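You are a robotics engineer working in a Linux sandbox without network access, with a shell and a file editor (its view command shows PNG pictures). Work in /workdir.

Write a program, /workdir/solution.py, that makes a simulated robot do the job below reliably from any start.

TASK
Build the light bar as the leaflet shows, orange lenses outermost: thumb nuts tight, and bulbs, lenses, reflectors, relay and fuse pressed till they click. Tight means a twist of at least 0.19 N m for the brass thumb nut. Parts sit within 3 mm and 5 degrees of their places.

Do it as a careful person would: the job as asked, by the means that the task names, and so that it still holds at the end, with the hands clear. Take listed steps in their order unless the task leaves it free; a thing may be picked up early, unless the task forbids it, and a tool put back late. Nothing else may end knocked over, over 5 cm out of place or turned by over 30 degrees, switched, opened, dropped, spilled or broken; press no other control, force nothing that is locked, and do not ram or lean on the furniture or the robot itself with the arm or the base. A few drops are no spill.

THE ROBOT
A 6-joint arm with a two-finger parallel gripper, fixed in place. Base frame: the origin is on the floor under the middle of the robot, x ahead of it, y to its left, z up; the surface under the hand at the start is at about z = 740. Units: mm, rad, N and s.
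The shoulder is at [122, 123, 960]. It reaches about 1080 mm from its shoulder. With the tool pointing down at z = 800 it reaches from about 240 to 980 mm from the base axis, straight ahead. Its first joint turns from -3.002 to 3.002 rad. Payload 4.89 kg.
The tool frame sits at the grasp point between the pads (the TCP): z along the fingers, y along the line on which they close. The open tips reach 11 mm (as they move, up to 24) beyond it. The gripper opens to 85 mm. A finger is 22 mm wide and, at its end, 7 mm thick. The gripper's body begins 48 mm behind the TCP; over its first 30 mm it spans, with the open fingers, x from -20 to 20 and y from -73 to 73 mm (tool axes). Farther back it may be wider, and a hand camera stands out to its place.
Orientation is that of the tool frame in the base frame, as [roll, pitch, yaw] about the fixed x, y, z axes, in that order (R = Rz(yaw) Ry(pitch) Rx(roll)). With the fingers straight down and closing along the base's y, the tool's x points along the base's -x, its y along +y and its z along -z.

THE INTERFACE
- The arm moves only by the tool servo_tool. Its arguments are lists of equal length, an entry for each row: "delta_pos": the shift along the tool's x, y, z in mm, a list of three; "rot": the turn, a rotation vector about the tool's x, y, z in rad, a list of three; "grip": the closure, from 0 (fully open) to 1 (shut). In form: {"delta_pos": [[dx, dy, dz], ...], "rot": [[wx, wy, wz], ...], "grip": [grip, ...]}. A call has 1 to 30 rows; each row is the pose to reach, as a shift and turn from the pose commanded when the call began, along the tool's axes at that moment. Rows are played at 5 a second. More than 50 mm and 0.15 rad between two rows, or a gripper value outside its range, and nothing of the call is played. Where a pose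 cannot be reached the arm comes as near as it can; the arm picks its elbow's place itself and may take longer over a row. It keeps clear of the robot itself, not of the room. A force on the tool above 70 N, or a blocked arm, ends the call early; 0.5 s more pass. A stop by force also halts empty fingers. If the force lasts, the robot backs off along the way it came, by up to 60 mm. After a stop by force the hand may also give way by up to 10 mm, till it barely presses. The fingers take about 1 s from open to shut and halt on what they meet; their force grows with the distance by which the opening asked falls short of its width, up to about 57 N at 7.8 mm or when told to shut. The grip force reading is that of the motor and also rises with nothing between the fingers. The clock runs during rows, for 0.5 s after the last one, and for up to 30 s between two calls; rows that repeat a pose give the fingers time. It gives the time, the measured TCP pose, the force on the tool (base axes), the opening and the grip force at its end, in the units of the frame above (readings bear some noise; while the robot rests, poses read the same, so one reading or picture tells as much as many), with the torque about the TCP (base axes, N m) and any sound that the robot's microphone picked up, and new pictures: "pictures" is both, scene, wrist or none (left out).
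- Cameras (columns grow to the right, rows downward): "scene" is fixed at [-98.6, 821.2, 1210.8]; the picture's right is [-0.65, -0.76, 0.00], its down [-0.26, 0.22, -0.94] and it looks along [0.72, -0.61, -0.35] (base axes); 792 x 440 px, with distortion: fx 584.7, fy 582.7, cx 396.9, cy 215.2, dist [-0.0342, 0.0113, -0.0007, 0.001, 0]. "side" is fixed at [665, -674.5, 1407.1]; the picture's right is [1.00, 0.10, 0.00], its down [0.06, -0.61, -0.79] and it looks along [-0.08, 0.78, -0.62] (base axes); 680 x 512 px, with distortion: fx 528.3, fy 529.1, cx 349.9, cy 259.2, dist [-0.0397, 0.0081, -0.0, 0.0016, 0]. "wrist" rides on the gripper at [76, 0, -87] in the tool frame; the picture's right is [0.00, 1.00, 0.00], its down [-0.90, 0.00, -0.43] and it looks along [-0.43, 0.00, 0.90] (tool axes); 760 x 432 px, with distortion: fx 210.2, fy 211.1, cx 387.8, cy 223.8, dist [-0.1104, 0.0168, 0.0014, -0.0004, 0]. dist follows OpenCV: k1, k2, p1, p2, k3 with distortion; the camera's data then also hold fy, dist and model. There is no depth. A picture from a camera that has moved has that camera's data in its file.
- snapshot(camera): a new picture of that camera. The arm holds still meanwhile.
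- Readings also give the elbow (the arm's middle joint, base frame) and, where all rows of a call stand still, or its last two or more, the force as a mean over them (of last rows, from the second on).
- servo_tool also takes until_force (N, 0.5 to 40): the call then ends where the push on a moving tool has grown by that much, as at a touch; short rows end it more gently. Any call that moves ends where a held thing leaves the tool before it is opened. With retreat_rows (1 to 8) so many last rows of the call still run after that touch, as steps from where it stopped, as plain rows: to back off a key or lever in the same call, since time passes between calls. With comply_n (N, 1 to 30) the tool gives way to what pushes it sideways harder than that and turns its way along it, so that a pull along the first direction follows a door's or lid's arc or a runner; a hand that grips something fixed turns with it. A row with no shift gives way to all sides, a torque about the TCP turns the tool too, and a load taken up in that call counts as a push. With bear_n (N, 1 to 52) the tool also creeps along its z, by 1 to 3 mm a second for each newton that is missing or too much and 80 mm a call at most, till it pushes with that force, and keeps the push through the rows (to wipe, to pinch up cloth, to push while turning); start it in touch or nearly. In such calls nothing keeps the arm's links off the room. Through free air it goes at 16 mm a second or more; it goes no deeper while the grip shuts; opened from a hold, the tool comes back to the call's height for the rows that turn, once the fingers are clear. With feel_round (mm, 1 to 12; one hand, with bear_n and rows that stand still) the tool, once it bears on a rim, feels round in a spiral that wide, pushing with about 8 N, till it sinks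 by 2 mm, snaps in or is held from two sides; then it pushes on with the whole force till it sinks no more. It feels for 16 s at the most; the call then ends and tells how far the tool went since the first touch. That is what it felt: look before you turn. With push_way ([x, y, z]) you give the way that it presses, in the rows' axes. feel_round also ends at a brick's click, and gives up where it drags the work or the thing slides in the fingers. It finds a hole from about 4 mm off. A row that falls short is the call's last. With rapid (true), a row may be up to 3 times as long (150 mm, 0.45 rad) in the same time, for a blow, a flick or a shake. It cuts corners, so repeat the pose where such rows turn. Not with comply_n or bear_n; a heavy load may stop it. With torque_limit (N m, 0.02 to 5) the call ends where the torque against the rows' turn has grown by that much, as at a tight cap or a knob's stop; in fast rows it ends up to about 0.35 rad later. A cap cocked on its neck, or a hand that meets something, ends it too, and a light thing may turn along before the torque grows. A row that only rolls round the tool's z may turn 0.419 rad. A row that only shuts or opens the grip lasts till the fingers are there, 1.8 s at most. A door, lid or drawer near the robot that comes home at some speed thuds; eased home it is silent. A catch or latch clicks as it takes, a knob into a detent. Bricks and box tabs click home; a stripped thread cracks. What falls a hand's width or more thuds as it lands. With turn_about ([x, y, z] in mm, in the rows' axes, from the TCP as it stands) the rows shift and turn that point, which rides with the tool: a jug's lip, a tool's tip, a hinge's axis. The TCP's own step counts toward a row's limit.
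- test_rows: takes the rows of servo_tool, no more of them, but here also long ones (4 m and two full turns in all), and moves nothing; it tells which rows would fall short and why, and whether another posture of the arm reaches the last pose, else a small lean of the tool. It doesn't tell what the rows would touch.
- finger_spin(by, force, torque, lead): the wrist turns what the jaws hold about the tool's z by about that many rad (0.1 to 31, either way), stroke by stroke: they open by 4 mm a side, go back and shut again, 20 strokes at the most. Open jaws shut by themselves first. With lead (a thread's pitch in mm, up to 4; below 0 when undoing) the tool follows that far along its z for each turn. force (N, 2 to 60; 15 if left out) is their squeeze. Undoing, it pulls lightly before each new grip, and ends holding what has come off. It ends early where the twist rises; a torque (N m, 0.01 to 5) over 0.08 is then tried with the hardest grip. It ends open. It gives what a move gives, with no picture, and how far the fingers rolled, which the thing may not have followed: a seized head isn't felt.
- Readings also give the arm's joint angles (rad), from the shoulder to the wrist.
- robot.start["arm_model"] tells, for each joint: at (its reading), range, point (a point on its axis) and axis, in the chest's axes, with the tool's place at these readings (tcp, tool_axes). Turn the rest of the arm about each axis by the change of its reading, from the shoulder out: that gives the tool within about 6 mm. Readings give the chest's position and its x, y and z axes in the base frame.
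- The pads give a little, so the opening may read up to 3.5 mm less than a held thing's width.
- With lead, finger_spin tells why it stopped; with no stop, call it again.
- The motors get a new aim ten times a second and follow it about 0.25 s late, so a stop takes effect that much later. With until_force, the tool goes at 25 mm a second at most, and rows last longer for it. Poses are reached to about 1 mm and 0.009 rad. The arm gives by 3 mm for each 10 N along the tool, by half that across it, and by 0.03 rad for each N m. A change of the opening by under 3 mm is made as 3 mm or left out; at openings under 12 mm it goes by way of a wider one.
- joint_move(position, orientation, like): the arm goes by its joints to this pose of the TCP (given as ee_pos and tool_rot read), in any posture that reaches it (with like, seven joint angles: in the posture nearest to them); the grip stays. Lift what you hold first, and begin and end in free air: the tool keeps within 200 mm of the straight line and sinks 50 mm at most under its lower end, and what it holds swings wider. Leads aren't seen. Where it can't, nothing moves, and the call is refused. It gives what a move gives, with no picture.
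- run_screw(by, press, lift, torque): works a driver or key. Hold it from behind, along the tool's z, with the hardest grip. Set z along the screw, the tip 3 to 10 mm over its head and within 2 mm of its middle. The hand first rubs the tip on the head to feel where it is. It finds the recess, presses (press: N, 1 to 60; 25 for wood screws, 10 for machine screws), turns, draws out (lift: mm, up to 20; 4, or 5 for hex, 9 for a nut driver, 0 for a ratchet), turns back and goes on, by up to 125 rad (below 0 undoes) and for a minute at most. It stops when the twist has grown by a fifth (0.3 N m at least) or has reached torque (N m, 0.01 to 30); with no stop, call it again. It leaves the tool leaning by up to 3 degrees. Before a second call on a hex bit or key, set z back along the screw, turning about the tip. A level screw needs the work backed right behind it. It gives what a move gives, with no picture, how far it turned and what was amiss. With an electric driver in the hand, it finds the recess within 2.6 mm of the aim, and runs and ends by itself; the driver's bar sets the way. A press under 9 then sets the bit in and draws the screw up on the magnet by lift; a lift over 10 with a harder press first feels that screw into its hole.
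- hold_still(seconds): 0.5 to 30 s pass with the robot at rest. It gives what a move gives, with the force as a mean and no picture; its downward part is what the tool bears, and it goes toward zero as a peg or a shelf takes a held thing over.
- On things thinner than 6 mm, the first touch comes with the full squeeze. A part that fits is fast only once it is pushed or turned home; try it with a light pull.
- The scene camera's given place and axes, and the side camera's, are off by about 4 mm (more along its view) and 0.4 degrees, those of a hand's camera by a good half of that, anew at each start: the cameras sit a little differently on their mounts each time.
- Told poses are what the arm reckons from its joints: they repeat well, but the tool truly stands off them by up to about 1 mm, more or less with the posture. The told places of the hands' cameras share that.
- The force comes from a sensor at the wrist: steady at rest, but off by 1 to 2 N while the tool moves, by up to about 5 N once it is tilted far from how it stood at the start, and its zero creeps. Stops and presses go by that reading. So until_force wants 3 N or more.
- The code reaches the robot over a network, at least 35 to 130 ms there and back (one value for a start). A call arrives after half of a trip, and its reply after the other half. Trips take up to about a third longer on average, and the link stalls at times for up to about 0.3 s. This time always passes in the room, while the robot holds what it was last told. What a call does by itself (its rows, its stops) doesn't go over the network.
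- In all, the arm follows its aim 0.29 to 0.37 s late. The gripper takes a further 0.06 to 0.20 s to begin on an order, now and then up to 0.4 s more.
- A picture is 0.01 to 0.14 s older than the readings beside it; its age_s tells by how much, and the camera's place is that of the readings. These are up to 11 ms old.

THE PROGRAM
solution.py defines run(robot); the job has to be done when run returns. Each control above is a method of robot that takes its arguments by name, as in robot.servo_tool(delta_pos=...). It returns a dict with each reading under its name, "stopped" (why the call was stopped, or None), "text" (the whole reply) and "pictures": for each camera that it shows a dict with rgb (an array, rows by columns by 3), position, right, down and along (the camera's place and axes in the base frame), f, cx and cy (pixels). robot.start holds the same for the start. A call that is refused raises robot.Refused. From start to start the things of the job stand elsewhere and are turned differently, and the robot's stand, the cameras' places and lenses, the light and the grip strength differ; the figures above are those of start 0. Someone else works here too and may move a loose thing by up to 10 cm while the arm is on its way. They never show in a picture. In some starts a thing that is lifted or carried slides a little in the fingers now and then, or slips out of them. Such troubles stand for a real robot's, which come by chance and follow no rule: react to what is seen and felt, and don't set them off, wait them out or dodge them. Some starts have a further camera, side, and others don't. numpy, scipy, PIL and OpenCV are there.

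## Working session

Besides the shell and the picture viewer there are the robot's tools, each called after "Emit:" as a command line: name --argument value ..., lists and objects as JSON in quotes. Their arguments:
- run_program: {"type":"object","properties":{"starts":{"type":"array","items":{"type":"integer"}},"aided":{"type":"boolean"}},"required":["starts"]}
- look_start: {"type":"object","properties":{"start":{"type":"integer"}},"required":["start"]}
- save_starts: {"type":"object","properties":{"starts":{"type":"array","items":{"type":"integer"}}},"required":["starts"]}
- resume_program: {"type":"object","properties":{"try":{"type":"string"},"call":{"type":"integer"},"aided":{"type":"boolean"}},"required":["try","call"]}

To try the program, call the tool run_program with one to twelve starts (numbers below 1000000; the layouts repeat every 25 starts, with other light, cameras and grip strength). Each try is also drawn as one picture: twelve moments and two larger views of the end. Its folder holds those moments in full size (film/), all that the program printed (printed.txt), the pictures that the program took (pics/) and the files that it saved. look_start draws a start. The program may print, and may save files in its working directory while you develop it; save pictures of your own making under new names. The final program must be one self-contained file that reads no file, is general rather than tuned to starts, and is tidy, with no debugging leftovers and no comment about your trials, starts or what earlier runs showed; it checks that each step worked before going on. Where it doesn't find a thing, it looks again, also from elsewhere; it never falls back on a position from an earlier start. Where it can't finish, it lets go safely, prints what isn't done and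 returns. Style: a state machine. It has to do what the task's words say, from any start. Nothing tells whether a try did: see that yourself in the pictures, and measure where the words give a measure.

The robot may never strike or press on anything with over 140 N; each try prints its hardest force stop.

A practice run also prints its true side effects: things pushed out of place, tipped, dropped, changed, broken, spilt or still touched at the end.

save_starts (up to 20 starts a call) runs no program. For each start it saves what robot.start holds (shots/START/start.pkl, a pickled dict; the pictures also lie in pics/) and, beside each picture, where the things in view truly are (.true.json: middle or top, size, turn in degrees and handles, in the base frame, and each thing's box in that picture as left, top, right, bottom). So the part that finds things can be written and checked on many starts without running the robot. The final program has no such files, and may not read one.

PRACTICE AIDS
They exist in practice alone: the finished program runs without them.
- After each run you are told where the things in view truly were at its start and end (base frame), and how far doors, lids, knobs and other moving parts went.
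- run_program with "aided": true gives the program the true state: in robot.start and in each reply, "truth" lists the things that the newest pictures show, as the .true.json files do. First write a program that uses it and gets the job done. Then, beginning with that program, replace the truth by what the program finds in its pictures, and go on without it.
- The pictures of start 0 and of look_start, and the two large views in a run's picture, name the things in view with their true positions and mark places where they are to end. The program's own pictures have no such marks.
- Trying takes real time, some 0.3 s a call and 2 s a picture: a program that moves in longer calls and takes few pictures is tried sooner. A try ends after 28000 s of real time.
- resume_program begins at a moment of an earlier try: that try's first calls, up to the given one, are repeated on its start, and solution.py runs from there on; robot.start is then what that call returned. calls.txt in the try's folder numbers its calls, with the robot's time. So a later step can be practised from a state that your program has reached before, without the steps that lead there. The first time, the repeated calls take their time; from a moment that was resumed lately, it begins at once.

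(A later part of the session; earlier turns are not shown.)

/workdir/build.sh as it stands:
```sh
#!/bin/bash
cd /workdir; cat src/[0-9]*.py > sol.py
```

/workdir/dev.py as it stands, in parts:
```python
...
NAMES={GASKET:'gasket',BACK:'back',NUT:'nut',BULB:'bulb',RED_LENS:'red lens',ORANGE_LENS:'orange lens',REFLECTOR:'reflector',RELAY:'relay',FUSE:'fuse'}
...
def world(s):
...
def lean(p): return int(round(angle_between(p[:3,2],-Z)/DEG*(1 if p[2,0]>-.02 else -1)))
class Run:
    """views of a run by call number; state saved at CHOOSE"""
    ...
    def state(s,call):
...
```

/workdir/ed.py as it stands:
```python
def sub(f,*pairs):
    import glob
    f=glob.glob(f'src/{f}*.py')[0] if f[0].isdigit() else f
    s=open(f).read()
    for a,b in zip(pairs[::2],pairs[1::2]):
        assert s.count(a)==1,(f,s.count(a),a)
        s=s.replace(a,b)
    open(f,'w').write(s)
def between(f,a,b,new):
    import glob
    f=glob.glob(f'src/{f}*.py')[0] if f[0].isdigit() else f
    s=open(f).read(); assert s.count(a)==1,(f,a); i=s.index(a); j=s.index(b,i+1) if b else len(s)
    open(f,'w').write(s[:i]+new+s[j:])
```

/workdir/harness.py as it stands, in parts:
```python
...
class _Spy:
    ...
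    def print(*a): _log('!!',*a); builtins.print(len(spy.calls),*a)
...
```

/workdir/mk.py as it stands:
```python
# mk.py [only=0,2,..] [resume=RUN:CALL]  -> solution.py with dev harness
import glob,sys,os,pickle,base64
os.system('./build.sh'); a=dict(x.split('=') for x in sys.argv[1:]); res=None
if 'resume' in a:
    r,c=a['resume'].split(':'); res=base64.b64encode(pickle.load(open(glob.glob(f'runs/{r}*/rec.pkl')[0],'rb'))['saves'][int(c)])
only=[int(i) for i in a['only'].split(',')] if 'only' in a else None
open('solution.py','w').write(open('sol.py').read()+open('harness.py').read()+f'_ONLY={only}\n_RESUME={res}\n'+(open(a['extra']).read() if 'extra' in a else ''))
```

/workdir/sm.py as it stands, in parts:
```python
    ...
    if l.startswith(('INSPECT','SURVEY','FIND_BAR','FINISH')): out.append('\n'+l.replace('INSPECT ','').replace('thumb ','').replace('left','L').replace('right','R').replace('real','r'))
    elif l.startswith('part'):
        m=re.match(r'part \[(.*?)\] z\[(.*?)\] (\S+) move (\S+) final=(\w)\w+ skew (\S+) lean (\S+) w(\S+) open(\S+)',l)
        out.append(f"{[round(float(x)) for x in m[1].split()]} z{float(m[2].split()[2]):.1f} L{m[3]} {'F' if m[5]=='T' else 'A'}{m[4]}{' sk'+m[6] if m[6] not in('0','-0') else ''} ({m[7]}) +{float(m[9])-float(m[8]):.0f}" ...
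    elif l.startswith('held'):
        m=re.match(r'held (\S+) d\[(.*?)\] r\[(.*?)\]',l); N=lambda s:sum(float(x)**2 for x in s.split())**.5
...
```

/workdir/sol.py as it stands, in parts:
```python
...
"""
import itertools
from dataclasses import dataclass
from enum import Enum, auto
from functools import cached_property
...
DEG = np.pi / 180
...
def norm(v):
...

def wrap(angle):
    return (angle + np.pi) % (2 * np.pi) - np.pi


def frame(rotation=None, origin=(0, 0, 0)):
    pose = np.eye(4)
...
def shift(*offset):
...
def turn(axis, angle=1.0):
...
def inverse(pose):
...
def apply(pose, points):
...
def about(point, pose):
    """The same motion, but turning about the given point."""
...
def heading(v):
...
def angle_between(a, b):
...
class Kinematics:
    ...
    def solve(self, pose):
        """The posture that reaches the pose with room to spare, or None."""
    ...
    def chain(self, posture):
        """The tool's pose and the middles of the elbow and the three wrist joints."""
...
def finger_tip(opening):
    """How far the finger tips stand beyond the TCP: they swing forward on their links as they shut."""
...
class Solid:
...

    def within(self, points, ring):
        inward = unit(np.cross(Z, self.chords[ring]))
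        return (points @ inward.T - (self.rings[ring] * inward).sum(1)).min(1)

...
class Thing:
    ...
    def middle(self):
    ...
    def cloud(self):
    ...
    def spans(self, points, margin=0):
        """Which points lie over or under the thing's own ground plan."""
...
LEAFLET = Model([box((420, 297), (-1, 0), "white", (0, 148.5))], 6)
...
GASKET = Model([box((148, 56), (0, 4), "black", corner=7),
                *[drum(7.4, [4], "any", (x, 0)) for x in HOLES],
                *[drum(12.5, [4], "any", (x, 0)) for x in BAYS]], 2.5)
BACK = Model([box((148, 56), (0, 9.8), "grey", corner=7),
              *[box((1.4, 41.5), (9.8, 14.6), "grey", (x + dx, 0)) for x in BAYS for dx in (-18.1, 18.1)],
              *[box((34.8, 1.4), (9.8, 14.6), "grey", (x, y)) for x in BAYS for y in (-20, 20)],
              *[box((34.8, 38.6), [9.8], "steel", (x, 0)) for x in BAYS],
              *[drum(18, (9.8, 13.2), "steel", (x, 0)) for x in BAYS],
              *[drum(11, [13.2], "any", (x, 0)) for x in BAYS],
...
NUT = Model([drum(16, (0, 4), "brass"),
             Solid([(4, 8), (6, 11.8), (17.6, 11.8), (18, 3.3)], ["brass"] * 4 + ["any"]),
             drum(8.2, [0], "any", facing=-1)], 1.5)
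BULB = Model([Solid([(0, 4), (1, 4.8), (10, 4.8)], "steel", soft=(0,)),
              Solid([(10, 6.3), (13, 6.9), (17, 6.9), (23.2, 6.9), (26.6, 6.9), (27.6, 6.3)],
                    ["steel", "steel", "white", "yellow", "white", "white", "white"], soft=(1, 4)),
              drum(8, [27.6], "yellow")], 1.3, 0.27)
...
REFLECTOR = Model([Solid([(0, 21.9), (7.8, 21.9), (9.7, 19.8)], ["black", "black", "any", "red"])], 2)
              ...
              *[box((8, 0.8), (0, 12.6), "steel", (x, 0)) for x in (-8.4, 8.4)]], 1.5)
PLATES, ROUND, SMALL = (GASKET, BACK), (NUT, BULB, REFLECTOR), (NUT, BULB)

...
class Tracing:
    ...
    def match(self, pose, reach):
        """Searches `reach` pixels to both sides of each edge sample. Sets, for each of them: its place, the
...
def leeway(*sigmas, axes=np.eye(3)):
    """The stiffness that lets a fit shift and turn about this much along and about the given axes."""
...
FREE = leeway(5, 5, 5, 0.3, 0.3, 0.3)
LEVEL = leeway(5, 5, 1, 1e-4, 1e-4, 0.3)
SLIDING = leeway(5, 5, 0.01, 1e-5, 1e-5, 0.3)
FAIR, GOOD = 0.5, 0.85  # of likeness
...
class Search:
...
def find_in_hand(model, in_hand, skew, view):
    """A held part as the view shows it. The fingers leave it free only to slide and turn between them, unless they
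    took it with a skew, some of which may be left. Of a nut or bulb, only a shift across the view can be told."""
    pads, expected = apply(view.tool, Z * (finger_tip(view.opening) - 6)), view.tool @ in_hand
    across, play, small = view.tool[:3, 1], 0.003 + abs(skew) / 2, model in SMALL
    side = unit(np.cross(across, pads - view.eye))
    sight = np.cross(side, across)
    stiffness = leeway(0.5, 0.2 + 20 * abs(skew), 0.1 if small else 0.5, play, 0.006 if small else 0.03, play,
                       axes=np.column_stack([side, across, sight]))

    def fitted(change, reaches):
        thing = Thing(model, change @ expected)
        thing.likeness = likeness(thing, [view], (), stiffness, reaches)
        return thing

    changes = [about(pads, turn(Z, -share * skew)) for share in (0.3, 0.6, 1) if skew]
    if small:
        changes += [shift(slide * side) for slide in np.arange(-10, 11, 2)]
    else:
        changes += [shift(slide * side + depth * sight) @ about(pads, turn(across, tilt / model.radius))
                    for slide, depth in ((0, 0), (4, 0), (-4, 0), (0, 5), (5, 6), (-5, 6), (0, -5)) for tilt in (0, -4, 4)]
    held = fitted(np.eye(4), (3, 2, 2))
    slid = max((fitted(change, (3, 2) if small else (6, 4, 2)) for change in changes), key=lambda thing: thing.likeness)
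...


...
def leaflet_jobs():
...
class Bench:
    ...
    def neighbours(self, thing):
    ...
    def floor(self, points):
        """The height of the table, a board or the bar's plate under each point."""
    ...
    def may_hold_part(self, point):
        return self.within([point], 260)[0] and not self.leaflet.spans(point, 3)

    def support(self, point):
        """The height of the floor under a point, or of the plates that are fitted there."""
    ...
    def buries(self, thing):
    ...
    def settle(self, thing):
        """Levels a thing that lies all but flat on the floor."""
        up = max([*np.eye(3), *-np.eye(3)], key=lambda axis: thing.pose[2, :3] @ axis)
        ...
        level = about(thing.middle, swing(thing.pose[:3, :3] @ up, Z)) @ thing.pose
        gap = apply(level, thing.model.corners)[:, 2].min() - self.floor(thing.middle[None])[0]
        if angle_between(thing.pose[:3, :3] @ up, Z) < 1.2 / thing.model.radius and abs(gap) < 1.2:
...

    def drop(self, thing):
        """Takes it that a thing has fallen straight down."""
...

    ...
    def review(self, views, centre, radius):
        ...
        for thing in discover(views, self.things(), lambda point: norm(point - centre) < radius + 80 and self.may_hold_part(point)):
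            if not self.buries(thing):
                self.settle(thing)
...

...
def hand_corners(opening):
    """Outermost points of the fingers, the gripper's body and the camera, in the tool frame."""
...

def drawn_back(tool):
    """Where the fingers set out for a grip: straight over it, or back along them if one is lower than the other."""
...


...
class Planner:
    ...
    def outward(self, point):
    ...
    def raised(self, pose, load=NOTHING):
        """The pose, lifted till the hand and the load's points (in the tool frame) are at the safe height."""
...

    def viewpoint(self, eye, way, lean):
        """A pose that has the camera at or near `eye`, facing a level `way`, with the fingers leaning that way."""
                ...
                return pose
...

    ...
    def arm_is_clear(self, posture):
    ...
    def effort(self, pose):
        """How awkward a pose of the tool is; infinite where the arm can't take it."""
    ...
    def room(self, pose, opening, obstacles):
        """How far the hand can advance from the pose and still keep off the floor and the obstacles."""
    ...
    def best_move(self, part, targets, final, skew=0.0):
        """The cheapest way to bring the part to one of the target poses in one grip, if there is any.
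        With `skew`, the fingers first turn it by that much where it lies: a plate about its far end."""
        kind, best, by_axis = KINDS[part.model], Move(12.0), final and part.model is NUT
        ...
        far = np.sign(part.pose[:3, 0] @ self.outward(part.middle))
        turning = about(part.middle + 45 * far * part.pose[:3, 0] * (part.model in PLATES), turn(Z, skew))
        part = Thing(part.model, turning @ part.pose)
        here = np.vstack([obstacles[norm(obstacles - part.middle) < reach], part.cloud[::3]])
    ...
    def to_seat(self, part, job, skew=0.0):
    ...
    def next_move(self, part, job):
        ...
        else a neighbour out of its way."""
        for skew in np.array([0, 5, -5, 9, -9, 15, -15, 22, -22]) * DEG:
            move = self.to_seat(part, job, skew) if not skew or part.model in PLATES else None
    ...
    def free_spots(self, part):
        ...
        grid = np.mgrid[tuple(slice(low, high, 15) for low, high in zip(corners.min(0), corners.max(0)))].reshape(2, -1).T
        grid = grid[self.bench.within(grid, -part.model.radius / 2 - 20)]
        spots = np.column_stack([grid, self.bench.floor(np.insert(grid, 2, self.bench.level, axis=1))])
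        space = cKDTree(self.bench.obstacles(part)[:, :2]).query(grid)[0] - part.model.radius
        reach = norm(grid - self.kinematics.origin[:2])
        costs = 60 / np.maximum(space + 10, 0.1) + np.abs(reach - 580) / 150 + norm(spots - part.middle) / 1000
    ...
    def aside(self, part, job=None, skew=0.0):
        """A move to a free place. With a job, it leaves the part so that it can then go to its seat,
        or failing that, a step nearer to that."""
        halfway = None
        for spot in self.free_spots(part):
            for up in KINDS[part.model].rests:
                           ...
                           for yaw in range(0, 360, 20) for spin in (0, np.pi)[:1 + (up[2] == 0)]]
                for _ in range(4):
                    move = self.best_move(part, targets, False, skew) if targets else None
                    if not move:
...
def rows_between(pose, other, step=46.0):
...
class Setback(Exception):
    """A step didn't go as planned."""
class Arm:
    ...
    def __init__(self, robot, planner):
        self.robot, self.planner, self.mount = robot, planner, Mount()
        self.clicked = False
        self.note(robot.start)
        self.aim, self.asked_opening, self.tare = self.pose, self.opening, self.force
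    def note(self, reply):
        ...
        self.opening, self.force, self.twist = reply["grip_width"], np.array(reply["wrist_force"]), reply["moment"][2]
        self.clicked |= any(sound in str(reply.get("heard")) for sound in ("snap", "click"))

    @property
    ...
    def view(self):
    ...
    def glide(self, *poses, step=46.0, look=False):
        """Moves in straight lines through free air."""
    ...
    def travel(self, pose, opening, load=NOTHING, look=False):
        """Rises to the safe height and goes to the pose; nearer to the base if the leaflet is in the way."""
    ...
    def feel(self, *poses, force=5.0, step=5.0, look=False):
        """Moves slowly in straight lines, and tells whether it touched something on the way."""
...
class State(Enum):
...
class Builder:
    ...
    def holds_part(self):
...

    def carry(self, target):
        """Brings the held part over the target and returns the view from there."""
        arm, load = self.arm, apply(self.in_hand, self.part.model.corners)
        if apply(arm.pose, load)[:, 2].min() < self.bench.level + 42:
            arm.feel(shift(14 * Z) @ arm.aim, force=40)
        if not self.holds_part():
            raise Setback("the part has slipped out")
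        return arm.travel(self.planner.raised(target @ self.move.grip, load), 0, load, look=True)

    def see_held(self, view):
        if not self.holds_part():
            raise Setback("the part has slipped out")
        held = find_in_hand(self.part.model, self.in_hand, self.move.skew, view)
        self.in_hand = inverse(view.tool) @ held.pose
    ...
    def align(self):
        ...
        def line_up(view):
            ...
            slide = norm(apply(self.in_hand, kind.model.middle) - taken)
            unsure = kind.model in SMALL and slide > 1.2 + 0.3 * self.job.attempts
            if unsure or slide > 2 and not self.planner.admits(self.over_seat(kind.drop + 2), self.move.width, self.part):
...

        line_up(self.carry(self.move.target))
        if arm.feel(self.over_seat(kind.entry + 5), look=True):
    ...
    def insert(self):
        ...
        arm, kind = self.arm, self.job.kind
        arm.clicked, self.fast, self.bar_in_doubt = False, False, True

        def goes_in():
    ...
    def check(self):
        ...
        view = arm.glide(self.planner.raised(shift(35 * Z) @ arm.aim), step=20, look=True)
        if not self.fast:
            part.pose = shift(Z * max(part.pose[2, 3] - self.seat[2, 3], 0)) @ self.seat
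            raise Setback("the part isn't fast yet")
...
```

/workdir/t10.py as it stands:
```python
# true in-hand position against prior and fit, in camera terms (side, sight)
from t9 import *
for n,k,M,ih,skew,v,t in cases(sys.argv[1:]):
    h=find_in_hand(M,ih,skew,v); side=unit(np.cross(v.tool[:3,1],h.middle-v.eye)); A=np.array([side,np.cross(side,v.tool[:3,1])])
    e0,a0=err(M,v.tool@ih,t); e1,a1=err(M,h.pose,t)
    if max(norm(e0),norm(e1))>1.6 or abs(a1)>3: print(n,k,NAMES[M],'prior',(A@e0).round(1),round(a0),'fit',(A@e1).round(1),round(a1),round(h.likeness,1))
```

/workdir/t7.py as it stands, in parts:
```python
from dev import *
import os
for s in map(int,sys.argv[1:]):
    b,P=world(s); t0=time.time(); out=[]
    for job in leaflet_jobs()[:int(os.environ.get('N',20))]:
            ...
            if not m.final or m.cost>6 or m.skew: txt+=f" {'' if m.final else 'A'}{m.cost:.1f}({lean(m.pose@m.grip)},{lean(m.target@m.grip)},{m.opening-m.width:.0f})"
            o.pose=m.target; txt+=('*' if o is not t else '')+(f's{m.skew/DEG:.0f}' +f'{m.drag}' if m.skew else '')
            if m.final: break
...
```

```bash
cd /workdir && python - <<'E'
from ed import *
sub('35',"PLATES, ROUND, SMALL = (GASKET, BACK), (NUT, BULB, REFLECTOR), (NUT, BULB)","PLATES, ROUND = (GASKET, BACK), (NUT, BULB, REFLECTOR)")
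sub('50',"across, play, small = view.tool[:3, 1], 0.003 + abs(skew) / 2, model in SMALL","across, play = view.tool[:3, 1], 0.003 + abs(skew) / 2",
"""    stiffness = leeway(0.5, 0.2 + 20 * abs(skew), 0.1 if small else 0.5, play, 0.006 if small else 0.03, play,
                       axes=np.column_stack([side, across, sight]))""","""    deep, swivel = (0.1, 0.004) if model in ROUND else (0.5, 0.03)
    stiffness = leeway(0.5, 0.2 + 20 * abs(skew), deep, play, swivel, play, axes=np.column_stack([side, across, sight]))""",
"    if small:","    if model in ROUND:","Of a nut or bulb, only","Of a round part, only")
sub('80',"kind.model in SMALL and","kind.model in ROUND and")
sub('70',"""        self.clicked |= any(sound in str(reply.get("heard")) for sound in ("snap", "click"))
""","""        for sound in re.findall("snap|click|pop", str(reply.get("heard"))):
            self.clicked, self.popped = sound != "pop", sound == "pop"
""","        self.clicked = False\n","        self.clicked = self.popped = False  # whether the last such sound was of a part going home or coming out\n")
sub('00',"import itertools\n","import itertools\nimport re\n")
sub('80',"        arm.clicked, self.fast, self.bar_in_doubt = False, False, True\n","        arm.clicked = arm.popped = self.fast = False\n        self.bar_in_doubt = True\n",
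"        if not self.fast:\n            part.pose","        if not self.fast or arm.popped:\n            part.pose")
between('80','    def carry(','    def see_held','''    def carry(self, target):
        """Brings the held part over the target and returns the view from there. Where the arm can, it keeps the
        part low, so that it wouldn't bounce or roll far if it slipped."""
        arm, tool = self.arm, target @ self.move.grip
        load = apply(self.in_hand, self.part.model.cloud[::3])
        rows = self.planner.low_path(arm.aim, tool, self.part, load, arm.opening)
        if arm.feel(rows[0] if rows else shift(14 * Z) @ arm.aim, force=40) or not self.holds_part():
            raise Setback("the part couldn't be lifted")
        if rows:
            return arm.glide(*rows[1:], step=22, look=True)
        return arm.travel(self.planner.raised(tool, load), 0, load, look=True)

''')
sub('80',"line_up(self.carry(self.move.target))","line_up(self.carry(shift(Z * (kind.entry + 5)) @ self.seat))")
sub('65','''    def viewpoint(''','''    def low_path(self, start, end, part, load, opening):
        """Rows from over one pose to over another that keep the hand and the load's points (in the tool frame)
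        just above all that they pass; None if the arm can't go that way."""
        postures = [self.kinematics.solve(pose) for pose in (start, end)]
        if any(posture is None for posture in postures):
            return None
        pads, points = Z * finger_tip(opening), np.vstack([hand_skin(opening), load])
        margins, relief = 6 + 0.11 * norm(points - pads), self.bench.relief(part)
        for count in itertools.count(2):
            poses = [self.kinematics.chain(posture)[0] for posture in np.linspace(*postures, count)]
            places = np.linspace(apply(start, pads), apply(end, pads), count)
            poses = [shift(place - apply(pose, pads)) @ pose for pose, place in zip(poses, places)]
            if all(rows_between(a, b, 18) == 1 for a, b in zip(poses, poses[1:])):
                break
        heights = [pose[2, 3] + (relief(apply(pose, points)) + margins - apply(pose, points)[:, 2]).max() for pose in poses]
        heights = ndimage.maximum_filter1d([start[2, 3], *heights, end[2, 3]], 3)[1:-1]
        for pose, height in zip(poses, heights):
            pose[2, 3] = height
        postures = [self.kinematics.solve(pose) for pose in poses]
        return poses if all(posture is not None and self.arm_is_clear(posture) for posture in postures) else None

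    def viewpoint(''','''def drawn_back(''','''def hand_skin(opening):
    """Points spread over the faces between those corners."""
    pairs = hand_corners(opening).reshape(-1, 2, 3)
    rungs = np.linspace(pairs[:, 0], pairs[:, 1], 9, axis=1)
    return np.vstack([np.linspace(rungs[:-4], rungs[2:-2], 4).reshape(-1, 3), *rungs[-2:]])


def drawn_back(''')
sub('60','''    def within(self''','''    def relief(self, without):
        """A function that tells the greatest height at or next to each of some points."""
        obstacles, low, heights = self.obstacles(without), self.bar.middle[:2] - 1000, np.zeros((500, 500))

        def cells(points):
            return tuple(np.clip((points[:, :2] - low) / 4, 0, 499).astype(int).T)

        np.maximum.at(heights, cells(obstacles), obstacles[:, 2])
        heights = ndimage.maximum_filter(heights, 5)
        return lambda points: np.maximum(heights[cells(points)], self.floor(points))

    def within(self''')
between('60','        gap = apply(level','    def drop','''        cloud = apply(level, thing.model.cloud)
        gap = cloud[:, 2].min() - self.floor(thing.middle[None])[0]
        alone = cKDTree(self.obstacles(thing)).query(cloud)[0].min() > 2
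        slack = 3.0 if alone else 1.2
        if angle_between(thing.pose[:3, :3] @ up, Z) < slack / thing.model.radius and abs(gap) < slack:
            thing.pose = shift(-0.7 * gap * Z) @ level

''')
sub('60','Levels a thing that lies all but flat on the floor.','Levels a thing that seems to lie all but flat on the floor, the more readily if it has nothing to lean on.')
sub('t7.py',"            o.pose=m.target;","""            L=apply(inverse(m.grip),o.model.cloud[::3]); rows=P.low_path(m.pose@m.grip,shift(Z*(job.kind.entry+5-job.kind.drop)*m.final)@m.target@m.grip,o,L,m.width)
            if rows: H.setdefault(NAMES[o.model],[]).append(np.mean([apply(r,L)[:,2].min()-b.support(apply(r,L).mean(0)) for r in rows]))
            else: txt+=' HIGH'
            o.pose=m.target;""","import os\n","import os\nH={}\n")
open('t7.py','a').write("print({k:(round(np.mean(v)),round(max(v))) for k,v in H.items()})\n")
E
./build.sh; export OMP_NUM_THREADS=1; (python t7.py 0 1 3 5 9 12 > v/a.out 2>&1 &) ; python t7.py 14 16 20 21 22 > v/b.out 2>&1; sleep 20; cat v/a.out v/b.out | sed 's/([-0-9,]*)//g' | cut -c1-330
cat > a4.py <<'E'
from dev import *
R=Run('019_start9'); b,J,*_=R.state(492)
print([(NAMES[t.model],t.middle.round(),t.pose[:3,2],round(t.likeness,1)) for t in b.loose if t.model in(BULB,NUT) or t.likeness<.8])
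E
python a4.py
```

```text
0 bul A2.4 7.5; bul A3.8 7.5; bul A3.0 7.5; fus 6.2 22s
1 gas 8.4s-9[-13.65   0.1    0.  ]; nut A6.2 A4.2; nut A4.5; bul 7.0; bul A2.4 7.6; bul A2.4 7.6; bul 7.4 32s
3 nut A4.5; bul 6.6; bul 6.0; bul 8.2 13s
5 nut A5.8 A4.2; bul A2.4 7.5; bul 6.6 27s
9 gas 6.0s-5[-8.81  0.31  0.  ]; bul A3.7 7.6; bul 6.8; bul 6.7; bul A2.3 7.5; rel A3.3 23s
12 bul A2.4 7.5; bul A2.8 7.6; bul A2.7 7.4; bul 6.4; fus A4.5 24s
{'gasket': (36, 40), 'back': (35, 41), 'nut': (22, 36), 'bulb': (19, 28), 'red lens': (29, 38), 'orange lens': (27, 38), 'reflector': (17, 29), 'relay': (22, 34), 'fuse': (18, 35)}
14 nut A6.2 A4.2; nut A2.0 A4.2; bul A4.2 7.6; bul A3.0 7.6; bul A4.2 7.6; bul A2.6 7.5; fus 7.4 46s
16 gas 6.1; nut A3.1 A4.2; bul A3.2 7.5; bul A3.7 7.6; bul A2.4 7.5; bul A3.4 7.5; rel A1.7 33s
20 bul A2.7 7.5; bul A2.3 7.5; bul A2.9 7.5; bul 8.0 19s
21 nut A6.4 A4.2; nut A8.5; bul A2.9 7.5; bul A2.4 7.6; bul 6.6; bul A2.3 7.5; len A3.4 30s
22 nut A3.6; bul 6.0; bul A2.4 7.5; bul A4.5 7.5; bul A4.4s-15[-0.  0.  0.] 7.5; fus A3.0 6.5 38s
{'gasket': (36, 41), 'back': (37, 41), 'nut': (21, 35), 'bulb': (17, 37), 'red lens': (31, 37), 'orange lens': (29, 36), 'reflector': (21, 45), 'relay': (22, 37), 'fuse': (18, 30)}
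[('bulb', array([1031.,  382.,  776.]), array([ 0.87, -0.12,  0.48]), np.float64(0.6))]
```

```bash
cd /workdir && python - <<'E'
from ed import *
sub('60',"""        return self.within([point], 260)[0] and not self.leaflet.spans(point, 3)
""","""        beside, _, before = apply(inverse(self.leaflet.pose), point)
        return self.within([point], 260)[0] and (before > 4 or abs(beside) > LEAFLET.corners[:, 0].max() + 4)
""","            if not self.buries(thing):","            if self.may_hold_part(thing.middle) and not self.buries(thing):")
E
python mk.py && python -c "import solution" && echo ok
```

```text
ok
```

Emit:
run_program --starts '[9]' --aided true

```text
start 9: the program ran to its end; ended at 119 s after 41 calls; force stops 0; side effects: lamp gasket l is still touched; picture: runs/020_start9/film.png
truly, at the start (base frame, mm): white light bar middle [792.0, 211.0, 760.0], turned -96.0 degrees; black gasket middle [925.0, 565.0, 759.0], turned -90.0 degrees; grey lamp back middle [840.0, 565.0, 757.0], turned -90.0 degrees; black gasket middle [925.0, -135.0, 759.0], turned -90.0 degrees; grey lamp back middle [840.0, -135.0, 756.0], turned -90.0 degrees; brass thumb nut middle [643.0, 652.0, 758.0], turned 4.0 degrees; led bulb middle [617.0, 539.0, 747.0], turned 157.0 degrees; brass thumb nut middle [704.0, 582.0, 758.0], turned -37.0 degrees; led bulb middle [648.0, 583.0, 756.0], turned 91.0 degrees; orange lens middle [714.0, 676.0, 761.0], turned 61.0 degrees; red lens middle [776.0, 569.0, 763.0], turned 1.0 degrees; round reflector middle [759.0, 492.0, 754.0], turned -90.0 degrees; blue relay middle [649.0, 441.0, 758.0], turned -115.0 degrees; brass thumb nut middle [693.0, -61.0, 758.0], turned -90.0 degrees; led bulb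 middle [669.0, -189.0, 756.0], turned -25.0 degrees; brass thumb nut middle [738.0, -187.0, 758.0], turned 155.0 degrees
truly, at the end (base frame, mm): white light bar middle [792.0, 211.0, 760.0], turned -96.0 degrees; black gasket middle [835.0, 349.0, 802.0], turned -97.0 degrees; grey lamp back middle [840.0, 565.0, 757.0], turned -90.0 degrees; black gasket middle [925.0, -135.0, 759.0], turned -90.0 degrees; grey lamp back middle [840.0, -135.0, 756.0], turned -90.0 degrees; brass thumb nut middle [643.0, 652.0, 758.0], turned 4.0 degrees; led bulb middle [617.0, 539.0, 747.0], turned 157.0 degrees; brass thumb nut middle [704.0, 582.0, 758.0], turned -37.0 degrees; led bulb middle [648.0, 583.0, 756.0], turned 91.0 degrees; orange lens middle [714.0, 676.0, 761.0], turned 61.0 degrees; red lens middle [776.0, 569.0, 763.0], turned 1.0 degrees; round reflector middle [759.0, 492.0, 754.0], turned -90.0 degrees; blue relay middle [649.0, 441.0, 758.0], turned -115.0 degrees; brass thumb nut middle [693.0, -61.0, 758.0], turned -90.0 degrees; led bulb middle [669.0, -189.0, 756.0], turned -25.0 degrees; brass thumb nut middle [738.0, -187.0, 758.0], turned 155.0 degrees
odel,in_hand,skew,view); _Q.pop(); n=inverse(view.tool)@t.pose
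                                                                                       ~~~^^^^^^^^^^^^^^^^^^^^^^^^^
  File "solution.py", line 971, in find_in_hand
    slid = max((fitted(change, (3, 2) if small else (6, 4, 2)) for change in changes), key=lambda thing: thing.likeness)
  File "solution.py", line 971, in <genexpr>
    slid = max((fitted(change, (3, 2) if small else (6, 4, 2)) for change in changes), key=lambda thing: thing.likeness)
                                         ^^^^^
NameError: name 'small' is not defined

done 0/20 calls 41 real 125
```

```bash
cd /workdir && python sm.py 020 | grep -E "A[0-9]|FR|/|!!|pop|thud|SURV|FIND"
```

```text
Traceback (most recent call last):
  File "/workdir/sm.py", line 16, in <module>
    out.append(f"h{float(m[1]):.1f}"+(f"/{N(m[2]):.1f}/{N(m[3]):.0f}°" if N(m[2])>1 or N(m[3])>2.5 else ''))
                         ~^^^
TypeError: 'NoneType' object is not subscriptable
```

```bash
cd /workdir && python - <<'E'
from ed import *
sub('50',"""    slid = max((fitted(change, (3, 2) if small else (6, 4, 2)) for change in changes), key=lambda thing: thing.likeness)""",
"""    reaches = (3, 2) if model in ROUND else (6, 4, 2)
    slid = max((fitted(change, reaches) for change in changes), key=lambda thing: thing.likeness)""")
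sub('sm.py',"l.startswith('held')","re.match(r'held \\d',l)","l.startswith('part')","l.startswith('part [')")
E
cat > lint.py <<'E'
import dis,builtins,ast,re,sol
src=open('sol.py').read(); used=set(); attrs=set(); stored=set()
def walk(c):
    for i in dis.get_instructions(c):
        if i.opname in('LOAD_GLOBAL','LOAD_NAME'):
            used.add(i.argval)
            if i.opname=='LOAD_GLOBAL' and not hasattr(sol,i.argval) and not hasattr(builtins,i.argval): print('UNDEFINED',i.argval,c.co_name)
    for k in c.co_consts:
        if hasattr(k,'co_code'): walk(k)
walk(compile(src,'s','exec')); T=ast.parse(src)
for n in ast.walk(T):
    if isinstance(n,ast.Attribute): (stored if isinstance(n.ctx,ast.Store) else attrs).add(n.attr)
    if isinstance(n,ast.ClassDef):
        for m in n.body: stored|={m.name} if isinstance(m,ast.FunctionDef) else {x.id for x in ast.walk(m) if isinstance(x,ast.Name) and isinstance(x.ctx,ast.Store)}
    if isinstance(n,ast.FunctionDef):
        N=[x for x in ast.walk(n) if isinstance(x,ast.Name)]; u={x.id for x in N if isinstance(x.ctx,ast.Store)}-{x.id for x in N if isinstance(x.ctx,ast.Load)}-{'_'}
        if u: print('unused local',n.name,u)
print('unknown attrs',{a for a in re.findall(r'\b(?:self|arm|bench|planner|move|job|kind)\.([A-Za-z_]+)',src)}-stored)
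print('unused',[n for n in vars(sol) if n not in used and n[0]!='_' and n!='run'],[a for a in stored-attrs-used if a[0]!='_' and a.upper() not in sol.State.__members__],'long lines',sum(len(l)>120 for l in src.split('\n')))
E
echo "os.system('python lint.py')" >> mk.py; python mk.py; OMP_NUM_THREADS=1 python t10.py 019_start3 | tail -3
```

```text
unknown attrs set()
unused ['wrap', 'LEVEL'] [] long lines 21
019_start3 501 reflector prior [-1.2 -0.5] -4 fit [-1.  -0.5] -4 0.7
019_start3 502 reflector prior [-0.7  0.2] -4 fit [-0.8  0.2] -4 0.8
019_start3 539 relay prior [-0.5 -1.8] 0 fit [-0.1 -1.8] 1 1.3
```

Emit:
run_program --starts '[9]' --aided true

```text
start 9: the program ran to its end; ended at 1269 s after 559 calls; force stops 0; side effects: none; picture: runs/021_start9/film.png
truly, at the start (base frame, mm): white light bar middle [792.0, 211.0, 760.0], turned -96.0 degrees; black gasket middle [925.0, 565.0, 759.0], turned -90.0 degrees; grey lamp back middle [840.0, 565.0, 757.0], turned -90.0 degrees; black gasket middle [925.0, -135.0, 759.0], turned -90.0 degrees; grey lamp back middle [840.0, -135.0, 756.0], turned -90.0 degrees; brass thumb nut middle [643.0, 652.0, 758.0], turned 4.0 degrees; led bulb middle [617.0, 539.0, 747.0], turned 157.0 degrees; brass thumb nut middle [704.0, 582.0, 758.0], turned -37.0 degrees; led bulb middle [648.0, 583.0, 756.0], turned 91.0 degrees; orange lens middle [714.0, 676.0, 761.0], turned 61.0 degrees; red lens middle [776.0, 569.0, 763.0], turned 1.0 degrees; round reflector middle [759.0, 492.0, 754.0], turned -90.0 degrees; blue relay middle [649.0, 441.0, 758.0], turned -115.0 degrees; brass thumb nut middle [693.0, -61.0, 758.0], turned -90.0 degrees; led bulb middle [669.0, -189.0, 756.0],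 turned -25.0 degrees; brass thumb nut middle [738.0, -187.0, 758.0], turned 155.0 degrees
truly, at the end (base frame, mm): white light bar middle [791.0, 209.0, 760.0], turned -97.0 degrees; black gasket middle [834.0, 344.0, 756.0], turned -97.0 degrees; grey lamp back middle [835.0, 345.0, 765.0], turned -97.0 degrees; black gasket middle [799.0, 67.0, 756.0], turned 83.0 degrees; grey lamp back middle [799.0, 67.0, 765.0], turned 82.0 degrees; brass thumb nut middle [807.0, 129.0, 777.0], turned -53.0 degrees; led bulb middle [838.0, 371.0, 776.0], turned -143.0 degrees; brass thumb nut middle [843.0, 406.0, 777.0], turned -54.0 degrees; led bulb middle [831.0, 319.0, 776.0], turned -157.0 degrees; orange lens middle [838.0, 371.0, 783.0], turned 83.0 degrees; red lens middle [831.0, 319.0, 783.0], turned 83.0 degrees; round reflector middle [773.0, 353.0, 759.0], turned -105.0 degrees; blue relay middle [821.0, 205.0, 775.0], turned -97.0 degrees; brass thumb nut middle [827.0, 283.0, 777.0], turned -72.0 degrees; led bulb middle [802.0, 93.0, 776.0], turned 172.0 degrees; brass thumb nut middle [791.0, 6.0, 777.0], turned -165.0 degrees
488 right reflector: the part has slid too far in the fingers
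559 The light bar is built.
done 20/20 calls 559 real 2349
```

```bash
cd /workdir && python sm.py 021 | grep -E "A[0-9]|FR|/|!!|pop|thud|SURV|FIND"
```

```text
SURVEY @11 r29 
L gasket @31 r79 [925,565,759] z1.0 L1.44 F6.0 sk-5 (-44,-44) +19 h1.0 h1.0 FR 
R gasket @48 r133 [925,-135,758] z1.0 L1.57 F2.1 (-7,-7) +16 h1.3 h1.3 FR 
L lamp back @64 r226 [840,565,756] z1.0 L1.04 F3.5 (-14,-14) +16 h1.0/1.5/2° h0.9 
L outer bulb @300 r1421 [617,538,747] z-0.0 L1.37 A3.8 (-30,14) +16 h1.6 
R inner bulb @366 r1652 [669,-189,755] z0.0 L1.37 A2.3 (0,0) +16 h1.4 
R reflector @480 r2072 [629,-242,752] z1.0 L1.06 F3.5 (16,0) +16 h1.0/1.6/0° !! the part has slid too far in the finger h1.0 
relay @512 r2178 [649,441,758] z-1.0 L0.93 A3.3 (-45,44) +16 h1.1 
FINISH @558 r2347 !!!! The light bar is built.
```

```bash
cd /workdir && cat > a4.py <<'E'
from dev import *
for s in range(25):
    b,P=world(s); g=[t for t in b.loose if t.model is GASKET]; t=max(g,key=lambda t:norm((t.middle-P.kinematics.origin)[:2]))
    r=norm((t.middle-P.kinematics.origin)[:2])
    if r>860: print(s,t.middle,round(heading(t.pose[:3,0])/DEG),round(r),P.kinematics.origin)
b,P=world(4); job=leaflet_jobs()[0]; t=min([t for t in b.loose if t.model is GASKET],key=lambda t:-t.middle[1])
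print([(NAMES.get(o.model),o.middle.round()) for o in b.neighbours(t)])
for sk in (0,-5,-9,-12,-15,-18,-22,-28,-35,15,22):
    m=P.to_seat(t,job,sk*DEG); a=P.aside(t,None,sk*DEG); print(sk,m and (round(m.cost,1),lean(m.pose@m.grip),m.opening),a and round(a.cost,1))
E
OMP_NUM_THREADS=1 python a4.py; ls shots | wc -l
```

```text
0 [825.15 514.71 759.25] 90 922 [ 60.   0. 960.]
1 [926.95 579.86 758.93] 94 1043 [ 59.9   0.1 960. ]
2 [774.76 614.89 759.73] 90 943 [ 59.9  -0.1 960. ]
3 [824.27 564.82 758.63] 90 950 [ 59.9   0.1 960.1]
4 [929.03 584.23 758.88] 95 1047 [ 59.9   0.1 959.9]
5 [900.38 265.16 759.13] -49 881 [ 60.    0.  960.1]
6 [775.61 714.54 759.63] 90 1011 [ 59.8   0.2 959.8]
7 [824.8  515.9  759.75] 90 923 [ 59.9  -0.1 959.9]
8 [890.81 274.93 758.76] 135 875 [ 60.2   0.  960.1]
9 [925.04 564.89 758.76] 90 1033 [ 60.1   0.1 959.9]
10 [867.14 674.   759.4 ] 90 1052 [ 60.    0.  960.1]
11 [824.18 614.8  758.06] 90 981 [ 59.9   0.1 960. ]
12 [824.97 555.62 759.15] 89 945 [ 60.1   0.  960. ]
13 [824.99 565.07 759.82] 90 951 [ 60.   -0.1 960. ]
14 [873.68 565.17 759.41] 90 991 [ 60.1   0.  959.9]
15 [783.7  622.3  758.93] 92 954 [ 60.1  -0.1 959.9]
16 [825.25 714.97 759.15] 90 1047 [ 60.1   0.1 960.1]
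17 [825.53 564.02 760.5 ] 90 951 [ 60.    0.1 960. ]
18 [781.35 619.14 760.28] 88 950 [ 60.2   0.  959.9]
19 [776.04 558.88 758.69] 89 908 [ 60.1   0.  960.1]
20 [325.22 840.98 759.37] 135 882 [ 60.    0.  960.1]
21 [782.28 621.37 759.14] 91 953 [ 60.   -0.1 960. ]
22 [773.71 615.46 759.01] 90 942 [ 60.1   0.  960.1]
23 [824.25 664.94 758.69] 90 1013 [ 59.9  -0.1 959.9]
24 [773.81 564.27 758.14] 90 910 [ 60.   -0.1 960. ]
[(None, array([804., 575., 751.])), ('back', array([848., 543., 756.]))]
0 None None
-5 None None
-9 None None
-12 None None
-15 None None
-18 None None
-22 None None
-28 None None
-35 None None
15 None None
22 None None
25
```

```bash
cd /workdir && cat > a4.py <<'E'
from dev import *
b,P=world(4); job=leaflet_jobs()[0]; t=min([t for t in b.loose if t.model is GASKET],key=lambda t:-t.middle[1]); ob=b.obstacles(t)
far=np.sign(t.pose[:3,0]@P.outward(t.middle))
for sk in (0,-9,-15,-22):
    p=about(t.middle+45*far*t.pose[:3,0],turn(Z,sk*DEG))@t.pose; o=[]
    for g,w,f in job.kind.grips:
        if far*g[0,3]>-50: continue
        for dep in (2,8):
            T=p@g@shift(0,0,dep-finger_tip(w)); q=P.kinematics.solve(T)
            if q is not None and T[2,2]<-.2: o.append(f'l{lean(T)} d{dep} e{q[2]:.2f} {P.effort(T):.1f} r{P.room(T,w+4.4+32*abs(sk*DEG),ob):.1f}')
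    print(sk,' | '.join(o))
E
OMP_NUM_THREADS=1 python a4.py;  N=1 OMP_NUM_THREADS=1 python t7.py 4 10
```

```text
0 
-9 l-68 d2 e0.30 inf r-169.9 | l-68 d8 e0.24 inf r-175.9 | l68 d2 e0.30 inf r-17.8 | l68 d8 e0.24 inf r-23.8 | l-60 d2 e0.39 2.3 r-50.9 | l-60 d8 e0.35 2.3 r-56.9 | l60 d2 e0.39 2.4 r-6.7 | l60 d8 e0.35 2.4 r-12.7 | l-53 d2 e0.38 1.6 r-13.2 | l-53 d8 e0.35 1.6 r-19.2 | l53 d2 e0.38 1.7 r-0.7 | l53 d8 e0.35 1.7 r-6.7 | l-45 d2 e0.31 1.2 r1.4 | l-45 d8 e0.27 1.3 r-4.6 | l45 d2 e0.31 1.3 r1.4 | l45 d8 e0.27 1.3 r-4.6
-15 l-75 d2 e0.27 inf r-306.5 | l75 d2 e0.27 inf r-100.9 | l-68 d2 e0.52 inf r-203.2 | l-68 d8 e0.48 inf r-209.2 | l68 d2 e0.52 inf r-38.4 | l68 d8 e0.48 inf r-44.4 | l-60 d2 e0.60 2.1 r-140.2 | l-60 d8 e0.57 2.1 r-146.2 | l60 d2 e0.60 2.2 r-27.4 | l60 d8 e0.57 2.2 r-33.4 | l-53 d2 e0.61 1.4 r-49.3 | l-53 d8 e0.58 1.4 r-55.3 | l53 d2 e0.61 1.5 r-22.0 | l53 d8 e0.58 1.5 r-28.0 | l-45 d2 e0.56 1.0 r-17.6 | l-45 d8 e0.53 1.0 r-23.6 | l45 d2 e0.56 1.1 r-17.6 | l45 d8 e0.53 1.1 r-23.6 | l-38 d2 e0.46 0.8 r-13.8 | l-38 d8 e0.43 0.8 r-19.8 | l38 d2 e0.46 0.9 r-13.8 | l38 d8 e0.43 0.9 r-19.8 | l-30 d2 e0.27 0.9 r-11.1 | l-30 d8 e0.23 1.0 r-17.1 | l30 d2 e0.27 1.0 r-11.1 | l30 d8 e0.23 1.0 r-17.1
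-22 l-75 d2 e0.53 inf r-314.7 | l-75 d8 e0.49 inf r-320.7 | l75 d2 e0.53 inf r-160.5 | l75 d8 e0.49 inf r-166.5 | l-68 d2 e0.69 inf r-152.8 | l-68 d8 e0.66 inf r-158.8 | l68 d2 e0.69 inf r-45.3 | l68 d8 e0.66 inf r-51.3 | l-60 d2 e0.76 inf r-141.0 | l-60 d8 e0.74 inf r-147.0 | l60 d2 e0.76 inf r-25.0 | l60 d8 e0.74 inf r-31.0 | l-53 d2 e0.77 1.4 r-46.1 | l-53 d8 e0.75 1.4 r-52.1 | l53 d2 e0.77 1.5 r-18.2 | l53 d8 e0.75 1.5 r-24.2 | l-45 d2 e0.74 0.9 r-22.3 | l-45 d8 e0.71 0.9 r-28.3 | l45 d2 e0.74 1.0 r-10.2 | l45 d8 e0.71 1.0 r-16.2 | l-38 d2 e0.65 0.7 r-11.0 | l-38 d8 e0.63 0.7 r-17.0 | l38 d2 e0.65 0.8 r-9.5 | l38 d8 e0.63 0.8 r-15.5 | l-30 d2 e0.52 0.6 r-8.6 | l-30 d8 e0.50 0.6 r-14.6 | l30 d2 e0.52 0.7 r-8.6 | l30 d8 e0.50 0.7 r-14.6 | l-23 d2 e0.28 0.7 r-7.5 | l-23 d8 e0.24 0.8 r-13.5 | l23 d2 e0.28 0.8 r-7.5 | l23 d8 e0.24 0.9 r-13.5
4 gas FAIL[929. 584. 759.][ 0.   -0.01  1.  ] NOFINAL 1s
10 gas 6.1(46,45,19)s-5[-8.8   0.36  0.  ] 0s
{'gasket': (40, 40)}
```

```bash
cd /workdir && python - <<'E'
from ed import *
sub('65',"""        turning = about(part.middle + 45 * far * part.pose[:3, 0] * (part.model in PLATES), turn(Z, skew))
""","""        pivot = 45 * far if part.model in PLATES and abs(skew) < 10 * DEG else 0
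        turning = about(part.middle + pivot * part.pose[:3, 0], turn(Z, skew))
""","where it lies: a plate about its far end.","where it lies.",
"[0, 5, -5, 9, -9, 15, -15, 22, -22]","[0, 5, -5, 9, -9, 12, -12, 16, -16, 22, -22]",
"""        space = cKDTree(self.bench.obstacles(part)[:, :2]).query(grid)[0] - part.model.radius
""","""        space = cKDTree(self.bench.obstacles(part)[:, :2]).query(grid)[0] - min(part.model.radius, 45)
""","grid = grid[self.bench.within(grid, -part.model.radius / 2 - 20)]","grid = grid[self.bench.within(grid, -35)]",
"""        halfway = None
""","""        halfway, taken = None, cKDTree(self.bench.obstacles(part)[:, :2])
""","""                for _ in range(4):
""","""                targets = [pose for pose in targets if taken.query(apply(pose, part.model.cloud[::4])[:, :2])[0].min() > 4]
                for _ in range(4):
""")
sub('00','''def wrap(angle):
    return (angle + np.pi) % (2 * np.pi) - np.pi


''','')
sub('40',"LEVEL = leeway(5, 5, 1, 1e-4, 1e-4, 0.3)\n","")
E
python mk.py; N=4 OMP_NUM_THREADS=1 python t7.py $(seq 0 24) | grep gas
```

```text
unknown attrs set()
unused [] [] long lines 22
1 gas 8.4(53,52,21)s-9[-13.65   0.1    0.  ] 2s
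4 gas 7.5(53,52,16)s-12[-11.7    0.28   0.  ] 3s
9 gas 6.0(-46,-45,19)s-5[-8.81  0.31  0.  ] 2s
10 gas 6.1(46,45,19)s-5[-8.8   0.36  0.  ] 2s
16 gas 6.1(-45,-45,16) 1s
{'gasket': (36, 41), 'back': (36, 41)}
```

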